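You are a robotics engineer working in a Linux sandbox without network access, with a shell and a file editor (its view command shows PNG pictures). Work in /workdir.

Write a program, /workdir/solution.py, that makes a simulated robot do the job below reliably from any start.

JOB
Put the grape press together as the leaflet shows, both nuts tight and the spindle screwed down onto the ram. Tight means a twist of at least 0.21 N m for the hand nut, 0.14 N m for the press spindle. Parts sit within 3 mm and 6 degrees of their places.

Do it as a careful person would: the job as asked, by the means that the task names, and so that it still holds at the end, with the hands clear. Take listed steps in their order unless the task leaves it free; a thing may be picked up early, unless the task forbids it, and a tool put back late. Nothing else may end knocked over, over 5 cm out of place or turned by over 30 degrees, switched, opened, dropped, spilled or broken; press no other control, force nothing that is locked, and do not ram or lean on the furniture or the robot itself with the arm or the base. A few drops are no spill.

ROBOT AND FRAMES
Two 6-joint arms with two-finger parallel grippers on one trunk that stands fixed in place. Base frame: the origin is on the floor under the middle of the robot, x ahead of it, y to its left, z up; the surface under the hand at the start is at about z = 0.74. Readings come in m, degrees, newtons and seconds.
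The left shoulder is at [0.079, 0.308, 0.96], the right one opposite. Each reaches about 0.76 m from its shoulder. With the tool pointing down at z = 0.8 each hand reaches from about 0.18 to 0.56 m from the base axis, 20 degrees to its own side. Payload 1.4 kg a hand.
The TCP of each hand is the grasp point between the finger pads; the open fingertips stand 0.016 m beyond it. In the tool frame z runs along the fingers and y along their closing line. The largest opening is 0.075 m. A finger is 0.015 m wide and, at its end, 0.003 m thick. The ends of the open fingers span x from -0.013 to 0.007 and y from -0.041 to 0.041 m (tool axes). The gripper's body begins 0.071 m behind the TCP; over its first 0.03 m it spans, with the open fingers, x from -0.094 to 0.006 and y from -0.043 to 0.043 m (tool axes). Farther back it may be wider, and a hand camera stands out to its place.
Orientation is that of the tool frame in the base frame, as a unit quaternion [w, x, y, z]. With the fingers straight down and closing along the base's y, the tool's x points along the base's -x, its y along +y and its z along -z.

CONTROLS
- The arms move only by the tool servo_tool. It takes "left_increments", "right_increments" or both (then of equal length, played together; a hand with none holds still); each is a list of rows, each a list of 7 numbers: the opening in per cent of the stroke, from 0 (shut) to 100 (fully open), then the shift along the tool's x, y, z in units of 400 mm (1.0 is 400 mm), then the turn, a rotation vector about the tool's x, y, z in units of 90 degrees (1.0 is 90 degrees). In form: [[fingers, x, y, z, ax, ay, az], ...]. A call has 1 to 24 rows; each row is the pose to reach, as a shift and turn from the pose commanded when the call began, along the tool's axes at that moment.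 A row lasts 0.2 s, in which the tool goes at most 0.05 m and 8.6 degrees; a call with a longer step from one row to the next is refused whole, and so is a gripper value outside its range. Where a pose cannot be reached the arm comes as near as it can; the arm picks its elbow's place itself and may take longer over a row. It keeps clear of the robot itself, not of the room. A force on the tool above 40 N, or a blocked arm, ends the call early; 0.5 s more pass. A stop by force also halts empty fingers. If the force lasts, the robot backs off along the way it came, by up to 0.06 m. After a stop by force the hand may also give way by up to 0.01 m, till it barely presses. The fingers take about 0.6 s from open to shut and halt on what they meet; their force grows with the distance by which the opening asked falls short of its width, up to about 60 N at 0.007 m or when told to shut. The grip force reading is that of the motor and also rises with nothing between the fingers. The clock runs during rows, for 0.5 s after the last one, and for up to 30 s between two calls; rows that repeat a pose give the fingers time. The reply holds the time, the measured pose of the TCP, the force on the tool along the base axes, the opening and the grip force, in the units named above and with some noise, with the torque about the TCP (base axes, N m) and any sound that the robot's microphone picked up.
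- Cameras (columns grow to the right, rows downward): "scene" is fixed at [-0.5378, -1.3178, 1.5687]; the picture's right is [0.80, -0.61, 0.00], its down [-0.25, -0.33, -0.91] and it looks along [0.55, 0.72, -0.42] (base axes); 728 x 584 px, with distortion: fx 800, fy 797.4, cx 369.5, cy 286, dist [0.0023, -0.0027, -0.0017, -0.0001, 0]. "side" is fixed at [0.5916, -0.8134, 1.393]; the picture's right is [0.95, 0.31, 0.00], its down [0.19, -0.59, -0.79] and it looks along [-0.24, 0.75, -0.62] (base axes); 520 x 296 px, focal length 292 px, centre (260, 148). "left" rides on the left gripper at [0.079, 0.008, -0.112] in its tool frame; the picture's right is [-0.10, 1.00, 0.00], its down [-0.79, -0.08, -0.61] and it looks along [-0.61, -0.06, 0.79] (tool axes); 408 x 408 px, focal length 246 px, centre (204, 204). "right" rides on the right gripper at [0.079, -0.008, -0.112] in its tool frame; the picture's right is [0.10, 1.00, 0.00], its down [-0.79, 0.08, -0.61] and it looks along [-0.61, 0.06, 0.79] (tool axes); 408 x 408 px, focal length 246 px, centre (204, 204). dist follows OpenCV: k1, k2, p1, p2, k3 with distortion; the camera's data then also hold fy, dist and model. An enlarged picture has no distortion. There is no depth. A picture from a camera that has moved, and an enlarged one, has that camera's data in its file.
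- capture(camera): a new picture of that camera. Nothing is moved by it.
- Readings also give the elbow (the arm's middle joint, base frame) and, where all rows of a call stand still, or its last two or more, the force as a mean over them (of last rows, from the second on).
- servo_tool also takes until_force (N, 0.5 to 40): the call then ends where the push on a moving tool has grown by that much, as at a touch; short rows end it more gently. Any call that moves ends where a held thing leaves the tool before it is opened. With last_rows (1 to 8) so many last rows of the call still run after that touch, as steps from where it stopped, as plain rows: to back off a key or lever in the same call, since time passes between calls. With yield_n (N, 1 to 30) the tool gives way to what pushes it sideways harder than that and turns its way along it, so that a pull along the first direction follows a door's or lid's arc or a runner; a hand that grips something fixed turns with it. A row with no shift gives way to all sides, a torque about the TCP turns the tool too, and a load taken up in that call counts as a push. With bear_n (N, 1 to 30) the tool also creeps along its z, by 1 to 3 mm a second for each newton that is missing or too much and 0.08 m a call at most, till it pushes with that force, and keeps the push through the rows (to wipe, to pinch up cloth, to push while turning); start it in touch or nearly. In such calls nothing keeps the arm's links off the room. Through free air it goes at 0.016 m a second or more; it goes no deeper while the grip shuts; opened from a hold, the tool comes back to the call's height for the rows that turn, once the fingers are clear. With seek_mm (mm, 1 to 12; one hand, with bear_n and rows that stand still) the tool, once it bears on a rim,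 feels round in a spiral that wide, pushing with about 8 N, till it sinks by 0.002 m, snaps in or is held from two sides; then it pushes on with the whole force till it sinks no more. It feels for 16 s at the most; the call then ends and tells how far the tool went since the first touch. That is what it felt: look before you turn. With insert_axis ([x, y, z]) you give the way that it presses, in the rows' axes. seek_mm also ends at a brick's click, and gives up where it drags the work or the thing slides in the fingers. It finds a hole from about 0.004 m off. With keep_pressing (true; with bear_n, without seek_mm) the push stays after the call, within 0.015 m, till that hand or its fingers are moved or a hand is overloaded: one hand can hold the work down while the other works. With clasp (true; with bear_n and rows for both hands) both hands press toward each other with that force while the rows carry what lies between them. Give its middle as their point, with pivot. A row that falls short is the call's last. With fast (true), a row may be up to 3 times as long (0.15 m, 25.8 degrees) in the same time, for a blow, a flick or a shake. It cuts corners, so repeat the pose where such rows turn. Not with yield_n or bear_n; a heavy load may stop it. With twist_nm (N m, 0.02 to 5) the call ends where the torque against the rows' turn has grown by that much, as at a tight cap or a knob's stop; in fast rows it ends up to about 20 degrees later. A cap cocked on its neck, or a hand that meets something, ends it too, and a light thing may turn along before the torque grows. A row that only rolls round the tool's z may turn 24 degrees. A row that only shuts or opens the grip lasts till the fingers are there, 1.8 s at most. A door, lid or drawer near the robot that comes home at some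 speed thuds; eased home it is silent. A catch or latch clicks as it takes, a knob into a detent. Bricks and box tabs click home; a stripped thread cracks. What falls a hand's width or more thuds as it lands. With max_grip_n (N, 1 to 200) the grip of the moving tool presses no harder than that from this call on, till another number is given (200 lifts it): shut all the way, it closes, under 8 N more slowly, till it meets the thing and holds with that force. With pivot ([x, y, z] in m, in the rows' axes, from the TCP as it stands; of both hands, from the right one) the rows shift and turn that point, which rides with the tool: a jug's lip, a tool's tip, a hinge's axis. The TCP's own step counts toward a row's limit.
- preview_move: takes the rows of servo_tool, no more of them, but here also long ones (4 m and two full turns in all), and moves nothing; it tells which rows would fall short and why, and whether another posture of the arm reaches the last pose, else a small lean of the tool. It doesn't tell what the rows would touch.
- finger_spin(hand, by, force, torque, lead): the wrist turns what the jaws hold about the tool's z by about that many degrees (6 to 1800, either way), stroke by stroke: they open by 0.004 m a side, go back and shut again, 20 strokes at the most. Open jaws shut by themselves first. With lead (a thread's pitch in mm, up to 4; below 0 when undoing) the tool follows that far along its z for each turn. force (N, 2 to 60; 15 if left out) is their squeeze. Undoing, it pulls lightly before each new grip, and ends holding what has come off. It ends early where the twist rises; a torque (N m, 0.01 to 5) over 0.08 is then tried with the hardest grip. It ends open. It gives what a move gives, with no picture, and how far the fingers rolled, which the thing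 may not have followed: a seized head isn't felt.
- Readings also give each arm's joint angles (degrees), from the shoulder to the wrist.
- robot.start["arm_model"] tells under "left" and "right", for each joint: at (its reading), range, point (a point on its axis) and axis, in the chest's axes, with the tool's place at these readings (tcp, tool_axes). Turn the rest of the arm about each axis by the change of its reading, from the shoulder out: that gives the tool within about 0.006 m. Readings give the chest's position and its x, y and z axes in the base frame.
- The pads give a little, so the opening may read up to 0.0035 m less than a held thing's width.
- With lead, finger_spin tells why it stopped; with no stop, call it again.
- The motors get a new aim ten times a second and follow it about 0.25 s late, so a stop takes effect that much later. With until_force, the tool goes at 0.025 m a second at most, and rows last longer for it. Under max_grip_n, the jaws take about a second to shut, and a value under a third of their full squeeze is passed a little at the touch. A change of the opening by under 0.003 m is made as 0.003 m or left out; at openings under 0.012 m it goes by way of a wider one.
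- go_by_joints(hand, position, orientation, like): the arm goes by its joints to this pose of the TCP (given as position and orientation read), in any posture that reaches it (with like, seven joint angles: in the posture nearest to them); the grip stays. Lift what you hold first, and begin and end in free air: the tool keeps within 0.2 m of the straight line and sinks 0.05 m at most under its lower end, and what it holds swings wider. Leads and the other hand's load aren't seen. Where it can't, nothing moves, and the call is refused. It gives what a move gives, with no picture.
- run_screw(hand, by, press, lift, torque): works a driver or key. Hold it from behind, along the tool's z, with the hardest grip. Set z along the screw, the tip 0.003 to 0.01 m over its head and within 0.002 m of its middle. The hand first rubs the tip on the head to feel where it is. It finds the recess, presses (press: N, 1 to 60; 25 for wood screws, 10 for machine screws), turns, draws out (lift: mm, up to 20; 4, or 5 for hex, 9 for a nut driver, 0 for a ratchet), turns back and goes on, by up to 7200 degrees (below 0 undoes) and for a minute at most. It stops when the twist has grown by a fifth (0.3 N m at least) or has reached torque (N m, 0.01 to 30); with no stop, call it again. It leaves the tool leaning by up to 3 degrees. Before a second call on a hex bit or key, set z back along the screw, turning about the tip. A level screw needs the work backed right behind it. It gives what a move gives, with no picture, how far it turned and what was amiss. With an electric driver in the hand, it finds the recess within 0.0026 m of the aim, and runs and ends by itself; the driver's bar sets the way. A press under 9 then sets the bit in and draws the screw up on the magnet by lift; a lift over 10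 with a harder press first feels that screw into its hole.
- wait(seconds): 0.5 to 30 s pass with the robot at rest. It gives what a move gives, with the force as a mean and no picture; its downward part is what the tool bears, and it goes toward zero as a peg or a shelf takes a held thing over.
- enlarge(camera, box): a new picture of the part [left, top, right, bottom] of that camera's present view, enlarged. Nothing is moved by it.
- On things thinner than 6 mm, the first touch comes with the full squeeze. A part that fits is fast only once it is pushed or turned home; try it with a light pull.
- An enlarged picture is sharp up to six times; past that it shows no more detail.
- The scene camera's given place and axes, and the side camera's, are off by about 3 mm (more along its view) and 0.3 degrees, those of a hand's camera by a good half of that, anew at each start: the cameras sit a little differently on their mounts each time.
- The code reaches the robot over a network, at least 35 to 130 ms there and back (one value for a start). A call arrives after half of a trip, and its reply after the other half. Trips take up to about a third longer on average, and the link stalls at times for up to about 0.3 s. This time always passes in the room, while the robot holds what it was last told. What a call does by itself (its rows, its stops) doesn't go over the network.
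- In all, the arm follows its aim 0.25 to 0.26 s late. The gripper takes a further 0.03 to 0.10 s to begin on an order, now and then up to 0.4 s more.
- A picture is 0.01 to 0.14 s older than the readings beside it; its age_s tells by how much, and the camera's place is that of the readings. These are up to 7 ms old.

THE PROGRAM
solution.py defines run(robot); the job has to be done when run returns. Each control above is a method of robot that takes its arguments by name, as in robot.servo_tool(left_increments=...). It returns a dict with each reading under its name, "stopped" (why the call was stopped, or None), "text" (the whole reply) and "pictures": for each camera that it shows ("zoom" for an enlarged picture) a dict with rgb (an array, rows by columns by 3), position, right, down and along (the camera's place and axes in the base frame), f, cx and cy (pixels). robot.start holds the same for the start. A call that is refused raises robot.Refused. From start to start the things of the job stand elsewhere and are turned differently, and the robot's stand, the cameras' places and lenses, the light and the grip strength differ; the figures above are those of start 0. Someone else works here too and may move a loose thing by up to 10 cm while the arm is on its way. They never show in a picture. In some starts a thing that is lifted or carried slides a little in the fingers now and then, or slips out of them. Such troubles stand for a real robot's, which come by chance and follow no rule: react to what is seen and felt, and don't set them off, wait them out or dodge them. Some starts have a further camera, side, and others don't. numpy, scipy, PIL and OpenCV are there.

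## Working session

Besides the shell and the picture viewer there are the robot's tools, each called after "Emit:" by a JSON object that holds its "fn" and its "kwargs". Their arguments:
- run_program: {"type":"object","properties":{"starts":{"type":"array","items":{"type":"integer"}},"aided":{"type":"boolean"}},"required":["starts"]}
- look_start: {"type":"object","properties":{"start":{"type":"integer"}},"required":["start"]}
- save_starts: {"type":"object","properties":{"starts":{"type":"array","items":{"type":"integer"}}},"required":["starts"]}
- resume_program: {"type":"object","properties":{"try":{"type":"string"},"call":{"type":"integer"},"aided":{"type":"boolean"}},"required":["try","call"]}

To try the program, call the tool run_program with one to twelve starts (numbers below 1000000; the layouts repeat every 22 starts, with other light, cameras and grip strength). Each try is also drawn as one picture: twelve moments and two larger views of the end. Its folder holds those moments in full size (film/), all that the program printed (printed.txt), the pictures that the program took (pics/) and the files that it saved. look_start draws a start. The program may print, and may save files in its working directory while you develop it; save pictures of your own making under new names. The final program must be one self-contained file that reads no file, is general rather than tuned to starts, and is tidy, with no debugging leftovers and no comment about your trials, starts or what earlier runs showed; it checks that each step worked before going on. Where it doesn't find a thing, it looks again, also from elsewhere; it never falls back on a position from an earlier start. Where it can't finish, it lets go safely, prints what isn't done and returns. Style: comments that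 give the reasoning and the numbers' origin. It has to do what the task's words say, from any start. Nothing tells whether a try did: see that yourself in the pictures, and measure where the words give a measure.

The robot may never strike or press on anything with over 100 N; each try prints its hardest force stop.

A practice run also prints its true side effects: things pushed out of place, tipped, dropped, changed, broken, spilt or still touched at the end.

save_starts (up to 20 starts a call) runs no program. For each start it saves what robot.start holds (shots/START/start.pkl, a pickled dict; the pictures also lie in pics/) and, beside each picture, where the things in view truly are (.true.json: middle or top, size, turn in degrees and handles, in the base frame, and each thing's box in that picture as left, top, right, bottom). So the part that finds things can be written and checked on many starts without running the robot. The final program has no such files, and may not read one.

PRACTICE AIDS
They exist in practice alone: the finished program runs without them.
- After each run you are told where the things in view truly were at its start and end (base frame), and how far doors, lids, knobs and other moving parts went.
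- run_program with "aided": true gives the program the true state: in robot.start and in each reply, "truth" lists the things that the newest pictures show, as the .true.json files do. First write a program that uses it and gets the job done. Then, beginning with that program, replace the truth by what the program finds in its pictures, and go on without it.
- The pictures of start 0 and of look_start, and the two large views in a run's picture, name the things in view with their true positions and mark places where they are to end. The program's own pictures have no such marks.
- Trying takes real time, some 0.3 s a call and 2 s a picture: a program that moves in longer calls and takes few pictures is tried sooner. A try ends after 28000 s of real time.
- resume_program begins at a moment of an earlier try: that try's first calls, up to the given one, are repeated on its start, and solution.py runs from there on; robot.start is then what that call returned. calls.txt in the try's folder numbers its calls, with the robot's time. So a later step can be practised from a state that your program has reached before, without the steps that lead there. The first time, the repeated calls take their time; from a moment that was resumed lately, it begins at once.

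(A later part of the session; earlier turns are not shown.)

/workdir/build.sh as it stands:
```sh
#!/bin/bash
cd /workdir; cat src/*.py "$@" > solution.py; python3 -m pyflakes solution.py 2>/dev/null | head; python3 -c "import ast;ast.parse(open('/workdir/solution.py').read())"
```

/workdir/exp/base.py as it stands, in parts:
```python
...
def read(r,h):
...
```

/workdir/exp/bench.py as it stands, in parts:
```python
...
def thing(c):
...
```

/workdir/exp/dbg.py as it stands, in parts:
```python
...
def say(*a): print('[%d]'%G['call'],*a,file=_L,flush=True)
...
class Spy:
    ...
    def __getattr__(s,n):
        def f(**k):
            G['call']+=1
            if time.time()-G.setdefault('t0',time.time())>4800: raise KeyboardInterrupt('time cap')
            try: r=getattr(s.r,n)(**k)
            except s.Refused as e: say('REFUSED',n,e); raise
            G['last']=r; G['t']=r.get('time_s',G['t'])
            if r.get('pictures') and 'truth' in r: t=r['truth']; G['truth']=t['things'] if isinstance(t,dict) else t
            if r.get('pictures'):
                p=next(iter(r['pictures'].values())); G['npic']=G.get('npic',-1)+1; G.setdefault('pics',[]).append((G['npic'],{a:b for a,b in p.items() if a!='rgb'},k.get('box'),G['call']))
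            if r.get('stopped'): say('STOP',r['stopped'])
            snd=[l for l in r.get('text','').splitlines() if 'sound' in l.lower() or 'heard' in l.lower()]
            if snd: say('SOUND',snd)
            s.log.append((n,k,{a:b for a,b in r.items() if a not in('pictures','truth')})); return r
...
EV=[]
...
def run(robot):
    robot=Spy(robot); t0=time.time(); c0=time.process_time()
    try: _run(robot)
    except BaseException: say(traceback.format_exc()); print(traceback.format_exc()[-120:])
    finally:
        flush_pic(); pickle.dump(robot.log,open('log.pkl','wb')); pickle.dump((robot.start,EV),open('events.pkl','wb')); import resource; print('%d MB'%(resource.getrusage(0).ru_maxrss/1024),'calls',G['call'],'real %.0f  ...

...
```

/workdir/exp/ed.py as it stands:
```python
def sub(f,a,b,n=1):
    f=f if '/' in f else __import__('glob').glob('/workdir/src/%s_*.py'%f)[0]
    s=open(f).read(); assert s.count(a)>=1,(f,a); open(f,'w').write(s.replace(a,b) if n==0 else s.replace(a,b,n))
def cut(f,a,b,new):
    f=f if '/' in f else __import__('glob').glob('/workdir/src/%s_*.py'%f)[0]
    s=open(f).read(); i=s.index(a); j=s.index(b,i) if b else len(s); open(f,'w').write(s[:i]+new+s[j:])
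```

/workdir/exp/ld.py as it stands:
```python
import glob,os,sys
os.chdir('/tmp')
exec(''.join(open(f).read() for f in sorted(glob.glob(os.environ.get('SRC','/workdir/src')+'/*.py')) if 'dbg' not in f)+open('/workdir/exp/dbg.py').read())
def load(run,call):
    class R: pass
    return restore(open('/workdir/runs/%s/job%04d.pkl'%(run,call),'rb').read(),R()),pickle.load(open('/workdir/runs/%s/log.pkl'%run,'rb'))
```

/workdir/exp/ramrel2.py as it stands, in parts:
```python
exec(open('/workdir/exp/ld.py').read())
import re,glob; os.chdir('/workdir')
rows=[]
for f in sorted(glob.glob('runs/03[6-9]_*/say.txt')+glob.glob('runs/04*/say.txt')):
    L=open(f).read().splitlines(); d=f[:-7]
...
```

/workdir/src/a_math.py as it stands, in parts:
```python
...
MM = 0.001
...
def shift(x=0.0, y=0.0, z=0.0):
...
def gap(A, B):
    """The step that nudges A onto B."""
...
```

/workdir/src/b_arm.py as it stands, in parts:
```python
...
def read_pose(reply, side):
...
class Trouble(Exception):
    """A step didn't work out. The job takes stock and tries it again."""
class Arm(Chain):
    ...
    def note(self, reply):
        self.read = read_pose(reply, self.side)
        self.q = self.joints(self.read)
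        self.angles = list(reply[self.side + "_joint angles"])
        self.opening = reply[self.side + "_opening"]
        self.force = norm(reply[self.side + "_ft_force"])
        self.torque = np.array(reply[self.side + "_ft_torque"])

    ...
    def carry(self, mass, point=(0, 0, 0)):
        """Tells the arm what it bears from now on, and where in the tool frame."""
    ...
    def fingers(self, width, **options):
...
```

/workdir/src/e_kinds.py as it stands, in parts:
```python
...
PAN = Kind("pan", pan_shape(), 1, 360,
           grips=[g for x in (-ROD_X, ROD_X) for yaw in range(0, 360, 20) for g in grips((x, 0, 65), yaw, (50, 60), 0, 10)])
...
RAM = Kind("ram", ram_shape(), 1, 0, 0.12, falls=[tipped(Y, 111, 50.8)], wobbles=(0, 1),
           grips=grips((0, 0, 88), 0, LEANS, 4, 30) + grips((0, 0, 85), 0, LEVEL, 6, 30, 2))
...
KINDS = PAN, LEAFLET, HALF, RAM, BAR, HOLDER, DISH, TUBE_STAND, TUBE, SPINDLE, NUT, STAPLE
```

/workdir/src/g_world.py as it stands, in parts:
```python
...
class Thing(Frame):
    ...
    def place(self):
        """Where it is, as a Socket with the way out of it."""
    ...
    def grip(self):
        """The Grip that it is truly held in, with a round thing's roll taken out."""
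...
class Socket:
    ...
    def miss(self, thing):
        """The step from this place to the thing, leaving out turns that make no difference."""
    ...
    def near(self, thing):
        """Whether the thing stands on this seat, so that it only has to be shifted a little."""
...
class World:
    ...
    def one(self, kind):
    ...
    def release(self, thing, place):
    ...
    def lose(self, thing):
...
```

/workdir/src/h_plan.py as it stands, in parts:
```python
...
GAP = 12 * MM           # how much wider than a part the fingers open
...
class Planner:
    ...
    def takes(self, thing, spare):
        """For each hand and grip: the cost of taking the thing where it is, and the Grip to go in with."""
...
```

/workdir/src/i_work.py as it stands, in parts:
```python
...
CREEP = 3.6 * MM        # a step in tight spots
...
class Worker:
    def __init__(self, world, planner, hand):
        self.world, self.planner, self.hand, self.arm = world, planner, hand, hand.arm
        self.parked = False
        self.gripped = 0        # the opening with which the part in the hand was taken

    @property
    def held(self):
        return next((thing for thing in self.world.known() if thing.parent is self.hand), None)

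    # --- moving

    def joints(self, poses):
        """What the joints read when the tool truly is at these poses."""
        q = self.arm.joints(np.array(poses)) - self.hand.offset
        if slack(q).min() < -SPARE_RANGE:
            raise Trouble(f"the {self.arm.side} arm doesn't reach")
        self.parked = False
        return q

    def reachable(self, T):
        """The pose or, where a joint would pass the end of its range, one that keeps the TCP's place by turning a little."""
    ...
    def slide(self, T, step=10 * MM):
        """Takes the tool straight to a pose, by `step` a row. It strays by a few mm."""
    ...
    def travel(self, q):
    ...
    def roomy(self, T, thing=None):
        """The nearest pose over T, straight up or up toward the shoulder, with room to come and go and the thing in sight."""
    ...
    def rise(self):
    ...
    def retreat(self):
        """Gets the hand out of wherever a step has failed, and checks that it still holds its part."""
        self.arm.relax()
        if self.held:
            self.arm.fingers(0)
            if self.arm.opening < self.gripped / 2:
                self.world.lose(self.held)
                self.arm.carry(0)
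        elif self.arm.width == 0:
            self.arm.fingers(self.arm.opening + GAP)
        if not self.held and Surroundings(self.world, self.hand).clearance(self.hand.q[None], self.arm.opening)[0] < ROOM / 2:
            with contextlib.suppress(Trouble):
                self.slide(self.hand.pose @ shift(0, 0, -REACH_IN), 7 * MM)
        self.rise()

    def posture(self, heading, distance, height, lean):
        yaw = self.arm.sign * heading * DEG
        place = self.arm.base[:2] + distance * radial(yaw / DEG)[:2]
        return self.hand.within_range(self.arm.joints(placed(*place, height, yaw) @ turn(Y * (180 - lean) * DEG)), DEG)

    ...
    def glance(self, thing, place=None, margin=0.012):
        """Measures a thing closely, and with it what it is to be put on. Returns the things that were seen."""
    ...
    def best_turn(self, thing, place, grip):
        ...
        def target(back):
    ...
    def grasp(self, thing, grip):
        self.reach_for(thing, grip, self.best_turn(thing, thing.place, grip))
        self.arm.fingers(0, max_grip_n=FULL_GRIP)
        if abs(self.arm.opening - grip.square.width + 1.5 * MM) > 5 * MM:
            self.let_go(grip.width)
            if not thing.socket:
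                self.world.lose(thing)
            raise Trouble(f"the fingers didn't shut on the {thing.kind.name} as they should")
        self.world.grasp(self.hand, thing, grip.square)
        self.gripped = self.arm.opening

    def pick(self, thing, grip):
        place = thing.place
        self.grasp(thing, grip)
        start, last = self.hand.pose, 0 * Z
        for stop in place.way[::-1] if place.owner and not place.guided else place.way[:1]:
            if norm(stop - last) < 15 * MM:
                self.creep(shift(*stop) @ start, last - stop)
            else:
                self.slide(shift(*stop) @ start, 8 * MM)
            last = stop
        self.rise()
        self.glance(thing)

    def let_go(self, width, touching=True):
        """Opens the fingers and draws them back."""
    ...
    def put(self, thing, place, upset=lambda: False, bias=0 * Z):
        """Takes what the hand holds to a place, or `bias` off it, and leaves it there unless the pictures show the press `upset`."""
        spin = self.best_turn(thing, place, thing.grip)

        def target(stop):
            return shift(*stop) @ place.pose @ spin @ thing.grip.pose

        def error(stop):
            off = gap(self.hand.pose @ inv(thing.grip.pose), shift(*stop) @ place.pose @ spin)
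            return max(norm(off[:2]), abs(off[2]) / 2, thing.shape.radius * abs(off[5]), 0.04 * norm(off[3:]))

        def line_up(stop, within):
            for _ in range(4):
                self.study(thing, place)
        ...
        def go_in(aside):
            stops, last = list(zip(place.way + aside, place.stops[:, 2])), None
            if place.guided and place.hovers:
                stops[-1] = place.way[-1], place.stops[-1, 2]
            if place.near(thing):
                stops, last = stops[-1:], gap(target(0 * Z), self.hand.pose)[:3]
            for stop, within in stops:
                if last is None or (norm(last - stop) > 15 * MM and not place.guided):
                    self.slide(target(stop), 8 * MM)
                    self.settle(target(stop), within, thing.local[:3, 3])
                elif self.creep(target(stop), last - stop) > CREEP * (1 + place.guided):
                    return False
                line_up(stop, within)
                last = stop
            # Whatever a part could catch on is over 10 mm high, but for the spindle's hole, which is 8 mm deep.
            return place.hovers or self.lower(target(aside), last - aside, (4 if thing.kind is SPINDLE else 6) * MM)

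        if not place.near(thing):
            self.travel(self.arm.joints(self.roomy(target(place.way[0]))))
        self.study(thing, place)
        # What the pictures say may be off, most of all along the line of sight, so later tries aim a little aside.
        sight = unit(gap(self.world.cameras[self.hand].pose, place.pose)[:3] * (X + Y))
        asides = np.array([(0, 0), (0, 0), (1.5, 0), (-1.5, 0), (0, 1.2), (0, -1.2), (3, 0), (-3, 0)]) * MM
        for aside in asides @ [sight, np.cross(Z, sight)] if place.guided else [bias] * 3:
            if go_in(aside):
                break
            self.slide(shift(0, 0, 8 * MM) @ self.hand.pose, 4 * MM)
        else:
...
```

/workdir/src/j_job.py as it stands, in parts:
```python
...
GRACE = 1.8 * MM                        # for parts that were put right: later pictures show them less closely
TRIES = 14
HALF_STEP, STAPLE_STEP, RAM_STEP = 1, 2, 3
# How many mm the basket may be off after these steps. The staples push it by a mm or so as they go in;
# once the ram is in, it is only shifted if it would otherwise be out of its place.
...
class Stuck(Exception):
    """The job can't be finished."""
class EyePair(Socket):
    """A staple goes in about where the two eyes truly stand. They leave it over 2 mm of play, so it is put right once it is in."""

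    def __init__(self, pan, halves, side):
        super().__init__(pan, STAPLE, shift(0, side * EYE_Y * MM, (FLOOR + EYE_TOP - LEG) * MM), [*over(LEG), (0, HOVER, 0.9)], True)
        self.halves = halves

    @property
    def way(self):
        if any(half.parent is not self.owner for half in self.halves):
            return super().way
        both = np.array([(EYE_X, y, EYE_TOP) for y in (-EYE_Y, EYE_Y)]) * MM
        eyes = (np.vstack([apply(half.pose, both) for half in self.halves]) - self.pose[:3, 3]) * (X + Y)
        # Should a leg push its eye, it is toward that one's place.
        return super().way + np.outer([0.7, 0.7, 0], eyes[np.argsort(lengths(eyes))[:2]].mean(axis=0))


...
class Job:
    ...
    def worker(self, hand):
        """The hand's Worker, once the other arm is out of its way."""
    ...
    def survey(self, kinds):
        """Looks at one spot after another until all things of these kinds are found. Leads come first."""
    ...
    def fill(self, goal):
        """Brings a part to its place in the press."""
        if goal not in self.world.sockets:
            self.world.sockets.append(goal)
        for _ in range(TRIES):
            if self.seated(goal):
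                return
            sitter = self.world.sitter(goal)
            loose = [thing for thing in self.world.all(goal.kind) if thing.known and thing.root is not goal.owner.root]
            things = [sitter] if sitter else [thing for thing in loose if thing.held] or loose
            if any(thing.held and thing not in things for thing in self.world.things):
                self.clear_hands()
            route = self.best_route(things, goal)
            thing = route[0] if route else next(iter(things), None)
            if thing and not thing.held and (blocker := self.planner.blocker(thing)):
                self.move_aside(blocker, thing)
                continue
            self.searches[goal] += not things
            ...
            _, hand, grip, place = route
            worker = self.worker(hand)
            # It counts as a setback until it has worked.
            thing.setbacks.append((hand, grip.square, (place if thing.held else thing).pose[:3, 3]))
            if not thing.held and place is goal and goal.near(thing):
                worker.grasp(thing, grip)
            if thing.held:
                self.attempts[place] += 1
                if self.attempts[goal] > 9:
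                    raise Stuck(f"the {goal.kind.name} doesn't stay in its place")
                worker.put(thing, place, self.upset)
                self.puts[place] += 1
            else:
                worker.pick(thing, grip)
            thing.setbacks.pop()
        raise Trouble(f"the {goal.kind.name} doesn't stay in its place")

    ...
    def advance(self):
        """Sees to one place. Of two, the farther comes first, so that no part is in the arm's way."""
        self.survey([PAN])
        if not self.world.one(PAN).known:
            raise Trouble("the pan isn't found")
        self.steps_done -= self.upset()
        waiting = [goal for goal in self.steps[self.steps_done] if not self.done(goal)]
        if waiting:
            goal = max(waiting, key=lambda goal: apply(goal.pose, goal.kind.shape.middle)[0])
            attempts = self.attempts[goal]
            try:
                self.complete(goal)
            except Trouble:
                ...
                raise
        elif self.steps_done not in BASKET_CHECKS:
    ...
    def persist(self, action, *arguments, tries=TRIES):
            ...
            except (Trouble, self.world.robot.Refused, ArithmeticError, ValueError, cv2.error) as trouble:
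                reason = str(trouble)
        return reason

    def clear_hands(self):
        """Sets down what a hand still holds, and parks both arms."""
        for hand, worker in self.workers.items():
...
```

```bash
cd /workdir && export OMP_NUM_THREADS=1 OPENBLAS_NUM_THREADS=1 && python3 - <<'E'
exec(open('exp/ed.py').read())
sub('i','''        self.gripped = 0        # the opening with which the part in the hand was taken
''','''        self.gripped = 0        # the opening with which the part in the hand was taken
        self.engaged = None     # the holder or the place in the press that this part may be partly in
''')
sub('i','''    # --- moving
''','''    @property
    def slipped(self):
        """Whether the part has left the fingers. They may then be shut on the rod that it was on, which is half as thick as a tube."""
        return bool(self.held) and self.arm.opening < 0.62 * self.gripped

    # --- moving
''')
sub('i','''            raise Trouble(f"the {self.arm.side} arm doesn't reach")
        self.parked = False
''','''            raise Trouble(f"the {self.arm.side} arm doesn't reach")
        if self.slipped:
            raise Trouble(f"the {self.held.kind.name} has slipped out of the fingers")
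        self.parked = False
''')
sub('i','''            self.arm.fingers(0)
            if self.arm.opening < self.gripped / 2:
                self.world.lose(self.held)
                self.arm.carry(0)
        elif self.arm.width == 0:
            self.arm.fingers(self.arm.opening + GAP)
''','''            self.arm.fingers(0)
        if self.slipped:
            self.world.lose(self.held)
            self.arm.carry(0)
        if self.held and self.engaged:
            self.disengage()
        elif not self.held and self.arm.width == 0:
            self.arm.fingers(self.arm.opening + GAP)
''')
sub('i','''    def posture(self''','''    def disengage(self):
        """Leaves a part on the seat that it was taken on, or else lifts it straight out: aslant, it would drag its place along."""
        thing, place, self.engaged = self.held, self.engaged, None
        height = place.miss(thing)[2]
        if thing.home is place and height < 4 * MM:
            width = thing.grip.width
            self.world.release(thing, place)
            self.let_go(width)
        elif height < place.way[0, 2] - CREEP:
            self.slide(shift(0, 0, place.way[0, 2] - height) @ self.hand.pose, 5 * MM)

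    def posture(self''')
sub('i','''        self.world.grasp(self.hand, thing, grip.square)
        self.gripped = self.arm.opening
''','''        self.engaged, self.gripped = thing.socket, min(self.arm.opening, grip.square.width)
        self.world.grasp(self.hand, thing, grip.square)
''')
sub('i','''            last = stop
        self.rise()
        self.glance(thing)
''','''            last = stop
        self.engaged = None
        self.rise()
        self.glance(thing)
''')
sub('i','''        spin = self.best_turn(thing, place, thing.grip)

''','''        spin = self.best_turn(thing, place, thing.grip)
        shifting = place.hovers and (self.engaged is place or place.near(thing))

''')
sub('i','''            if place.near(thing):
                stops, last = stops[-1:], gap(target(0 * Z), self.hand.pose)[:3]
''','''            if shifting:
                stops, last = stops[-1:], gap(target(0 * Z), self.hand.pose)[:3]
                if thing.kind is RAM:
                    # Slid on the dish, it would take the dish along.
                    stops[:0] = (last + Z * 1.5 * CREEP, np.inf), (Z * 1.5 * CREEP, 1.2 * MM)
''')
sub('i','''> CREEP * (1 + place.guided):
                    return False''','''> CREEP * (1 + place.guided) and not shifting:
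                    return False''')
sub('i','''        if not place.near(thing):
            self.travel(self.arm.joints(self.roomy(target(place.way[0]))))
''','''        if not shifting:
            self.travel(self.arm.joints(self.roomy(target(place.way[0]))))
        self.engaged = place if place.owner else None
''')
sub('b','''        self.read = read_pose(reply, self.side)
''','''        self.time = reply["time_s"]
        self.read = read_pose(reply, self.side)
''')
sub('j','''TRIES = 14
''','''TRIES = 14
PATIENCE = 3200                         # s; half as long again as the job takes. A step that fails after that isn't tried again
''')
sub('j','''                reason = str(trouble)
        return reason
''','''                reason = str(trouble)
            if tries == TRIES and max(hand.arm.time for hand in self.world.hands) > PATIENCE:
                break
        return reason
''')
E
grep -n "persist(" src/j_job.py; grep -h "sim " runs/04[01]_*/printed.txt | sed -E 's/.*real ([0-9]+) cpu ([0-9]+) sim ([0-9]+).*/\1 \3/' | sort -k2 -n | paste -s -d';'
```

```text
330:    def persist(self, action, *arguments, tries=TRIES):
356:        self.persist(self.clear_hands)
357:        self.persist(self.survey, KINDS, tries=3)
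358:        self.persist(self.calibrate, tries=3)
362:                reason = self.persist(self.advance)
373:    if job.persist(job.clear_hands, tries=3):
376:                job.persist(worker.abandon, tries=1)
377:        job.persist(job.clear_hands, tries=3)
2619 1725;2616 1757;2948 1809;2970 1824;3133 1838;2943 1860;2832 1865;2835 1891;2789 1902;2955 1907;3037 1914;3076 1920;2997 1925;2986 2001;2976 2007;3226 2011;3141 2018;3288 2024;3384 2094;3361 2145;3434 2238;3397 2337;3518 2391;4808 3217
```

```bash
cd /workdir && export OMP_NUM_THREADS=1 OPENBLAS_NUM_THREADS=1 && python3 - <<'E'
exec(open('exp/ed.py').read())
sub('j','''            if tries == TRIES and max(hand.arm.time for hand in self.world.hands) > PATIENCE:
                break
''','')
sub('j','''PATIENCE = 3200                         # s; half as long again as the job takes. A step that fails after that isn't tried again
''','''PATIENCE = 3300                         # s; the job takes some 2000, and a few parts may have to be fetched again
''')
sub('j','''        self.survey([PAN])
        if not self.world.one(PAN).known:''','''        if max(hand.arm.time for hand in self.world.hands) > PATIENCE:
            raise Stuck("too much has gone wrong")
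        self.survey([PAN])
        if not self.world.one(PAN).known:''')
sub('j','''                return
            sitter = self.world.sitter(goal)
''','''                return
            if self.attempts[goal] == 9:
                raise Stuck(f"the {goal.kind.name} doesn't stay in its place")
            sitter = self.world.sitter(goal)
''')
sub('j','''                if self.attempts[goal] > 9:
                    raise Stuck(f"the {goal.kind.name} doesn't stay in its place")
                worker.put''','''                worker.put''')
E
cat > exp/ratio.py <<'E'
exec(open('/workdir/exp/ld.py').read())
import re,glob; os.chdir('/workdir'); R=collections.defaultdict(list)
for f in sorted(glob.glob('runs/039_*/say.txt')+glob.glob('runs/04*/say.txt')):
    L=open(f).read().splitlines(); d=f[:-7]
    try: log=pickle.load(open(d+'log.pkl','rb')); EV=pickle.load(open(d+'events.pkl','rb'))[1]
    except Exception as e: continue
    ref=[int(l[1:l.index(']')]) for l in L if 'REFUSED' in l]
    nums=[n for n in range(1,len(log)+len(ref)+1) if n not in ref]; log=dict(zip(nums,log))
    bad=[int(l[1:l.index(']')]) for l in L if 'LOSE' in l]
    ev=[e for e in EV if e['name'] in('grasp','release')]
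    for a,b in zip(ev,ev[1:]):
        if a['name']=='grasp' and b['name']=='release' and not any(a['call']<=c<=b['call'] for c in bad):
            o=[log[c][2][a['side']+'_opening'] for c in range(a['call'],b['call']+1) if c in log and a['side']+'_opening' in log[c][2]]
            R[KINDS[a['thing'][0]].name].append((min(o)/max(o[0],1e-4),o[0]*1000,min(o)*1000))
for k,v in R.items(): print(k,len(v),np.round(sorted(v)[:3],2).tolist(),'min first %.1f'%min(x[1] for x in v))
E
python3 exp/ratio.py | cut -c1-200; ./build.sh exp/dbg.py
```

```text
strainer dish 37 [[0.86, 2.2, 1.9], [0.88, 3.2, 2.8], [0.9, 2.9, 2.6]] min first 2.0
basket half 102 [[0.91, 9.6, 8.7], [0.93, 7.5, 7.0], [0.93, 7.6, 7.1]] min first 7.0
staple 100 [[0.97, 11.2, 10.9], [0.98, 11.0, 10.8], [0.98, 11.0, 10.8]] min first 10.8
ram 42 [[1.0, 29.9, 29.9], [1.0, 30.0, 30.0], [1.0, 30.0, 30.0]] min first 29.9
spacer tube 68 [[0.93, 17.8, 16.5], [0.98, 17.1, 16.7], [0.98, 17.2, 16.8]] min first 16.6
crossbar 43 [[0.95, 31.2, 29.7], [0.99, 30.0, 29.7], [0.99, 30.3, 30.0]] min first 29.7
nut 66 [[0.99, 30.4, 30.0], [0.99, 30.6, 30.2], [0.99, 30.4, 30.1]] min first 29.9
spindle 48 [[0.98, 11.1, 10.9], [0.98, 11.1, 10.9], [0.99, 51.2, 50.5]] min first 11.0
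```

```bash
cd /workdir && sed -i 's/< 0.62 \* self.gripped/< 2 \/ 3 * self.gripped/' src/i_work.py && sed -i 's/>4800: raise KeyboardInterrupt/>4400: raise KeyboardInterrupt/' exp/dbg.py && ./build.sh exp/dbg.py && rm -rf old/src042 && cp -r src old/src042 && diff -r old/src041 src | grep -c '^[<>]' && sed -n '/def put/,/def set_down/p' src/i_work.py | sed -n '1,8p;28,52p'
```

```text
51
    def put(self, thing, place, upset=lambda: False, bias=0 * Z):
        """Takes what the hand holds to a place, or `bias` off it, and leaves it there unless the pictures show the press `upset`."""
        spin = self.best_turn(thing, place, thing.grip)
        shifting = place.hovers and (self.engaged is place or place.near(thing))

        def target(stop):
            return shift(*stop) @ place.pose @ spin @ thing.grip.pose

                stops[-1] = place.way[-1], place.stops[-1, 2]
            if shifting:
                stops, last = stops[-1:], gap(target(0 * Z), self.hand.pose)[:3]
                if thing.kind is RAM:
                    # Slid on the dish, it would take the dish along.
                    stops[:0] = (last + Z * 1.5 * CREEP, np.inf), (Z * 1.5 * CREEP, 1.2 * MM)
            for stop, within in stops:
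                if last is None or (norm(last - stop) > 15 * MM and not place.guided):
                    self.slide(target(stop), 8 * MM)
                    self.settle(target(stop), within, thing.local[:3, 3])
                elif self.creep(target(stop), last - stop) > CREEP * (1 + place.guided) and not shifting:
                    return False
                line_up(stop, within)
                last = stop
            # Whatever a part could catch on is over 10 mm high, but for the spindle's hole, which is 8 mm deep.
            return place.hovers or self.lower(target(aside), last - aside, (4 if thing.kind is SPINDLE else 6) * MM)

        if not shifting:
            self.travel(self.arm.joints(self.roomy(target(place.way[0]))))
        self.engaged = place if place.owner else None
        self.study(thing, place)
        # What the pictures say may be off, most of all along the line of sight, so later tries aim a little aside.
        sight = unit(gap(self.world.cameras[self.hand].pose, place.pose)[:3] * (X + Y))
        asides = np.array([(0, 0), (0, 0), (1.5, 0), (-1.5, 0), (0, 1.2), (0, -1.2), (3, 0), (-3, 0)]) * MM
        for aside in asides @ [sight, np.cross(Z, sight)] if place.guided else [bias] * 3:
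```

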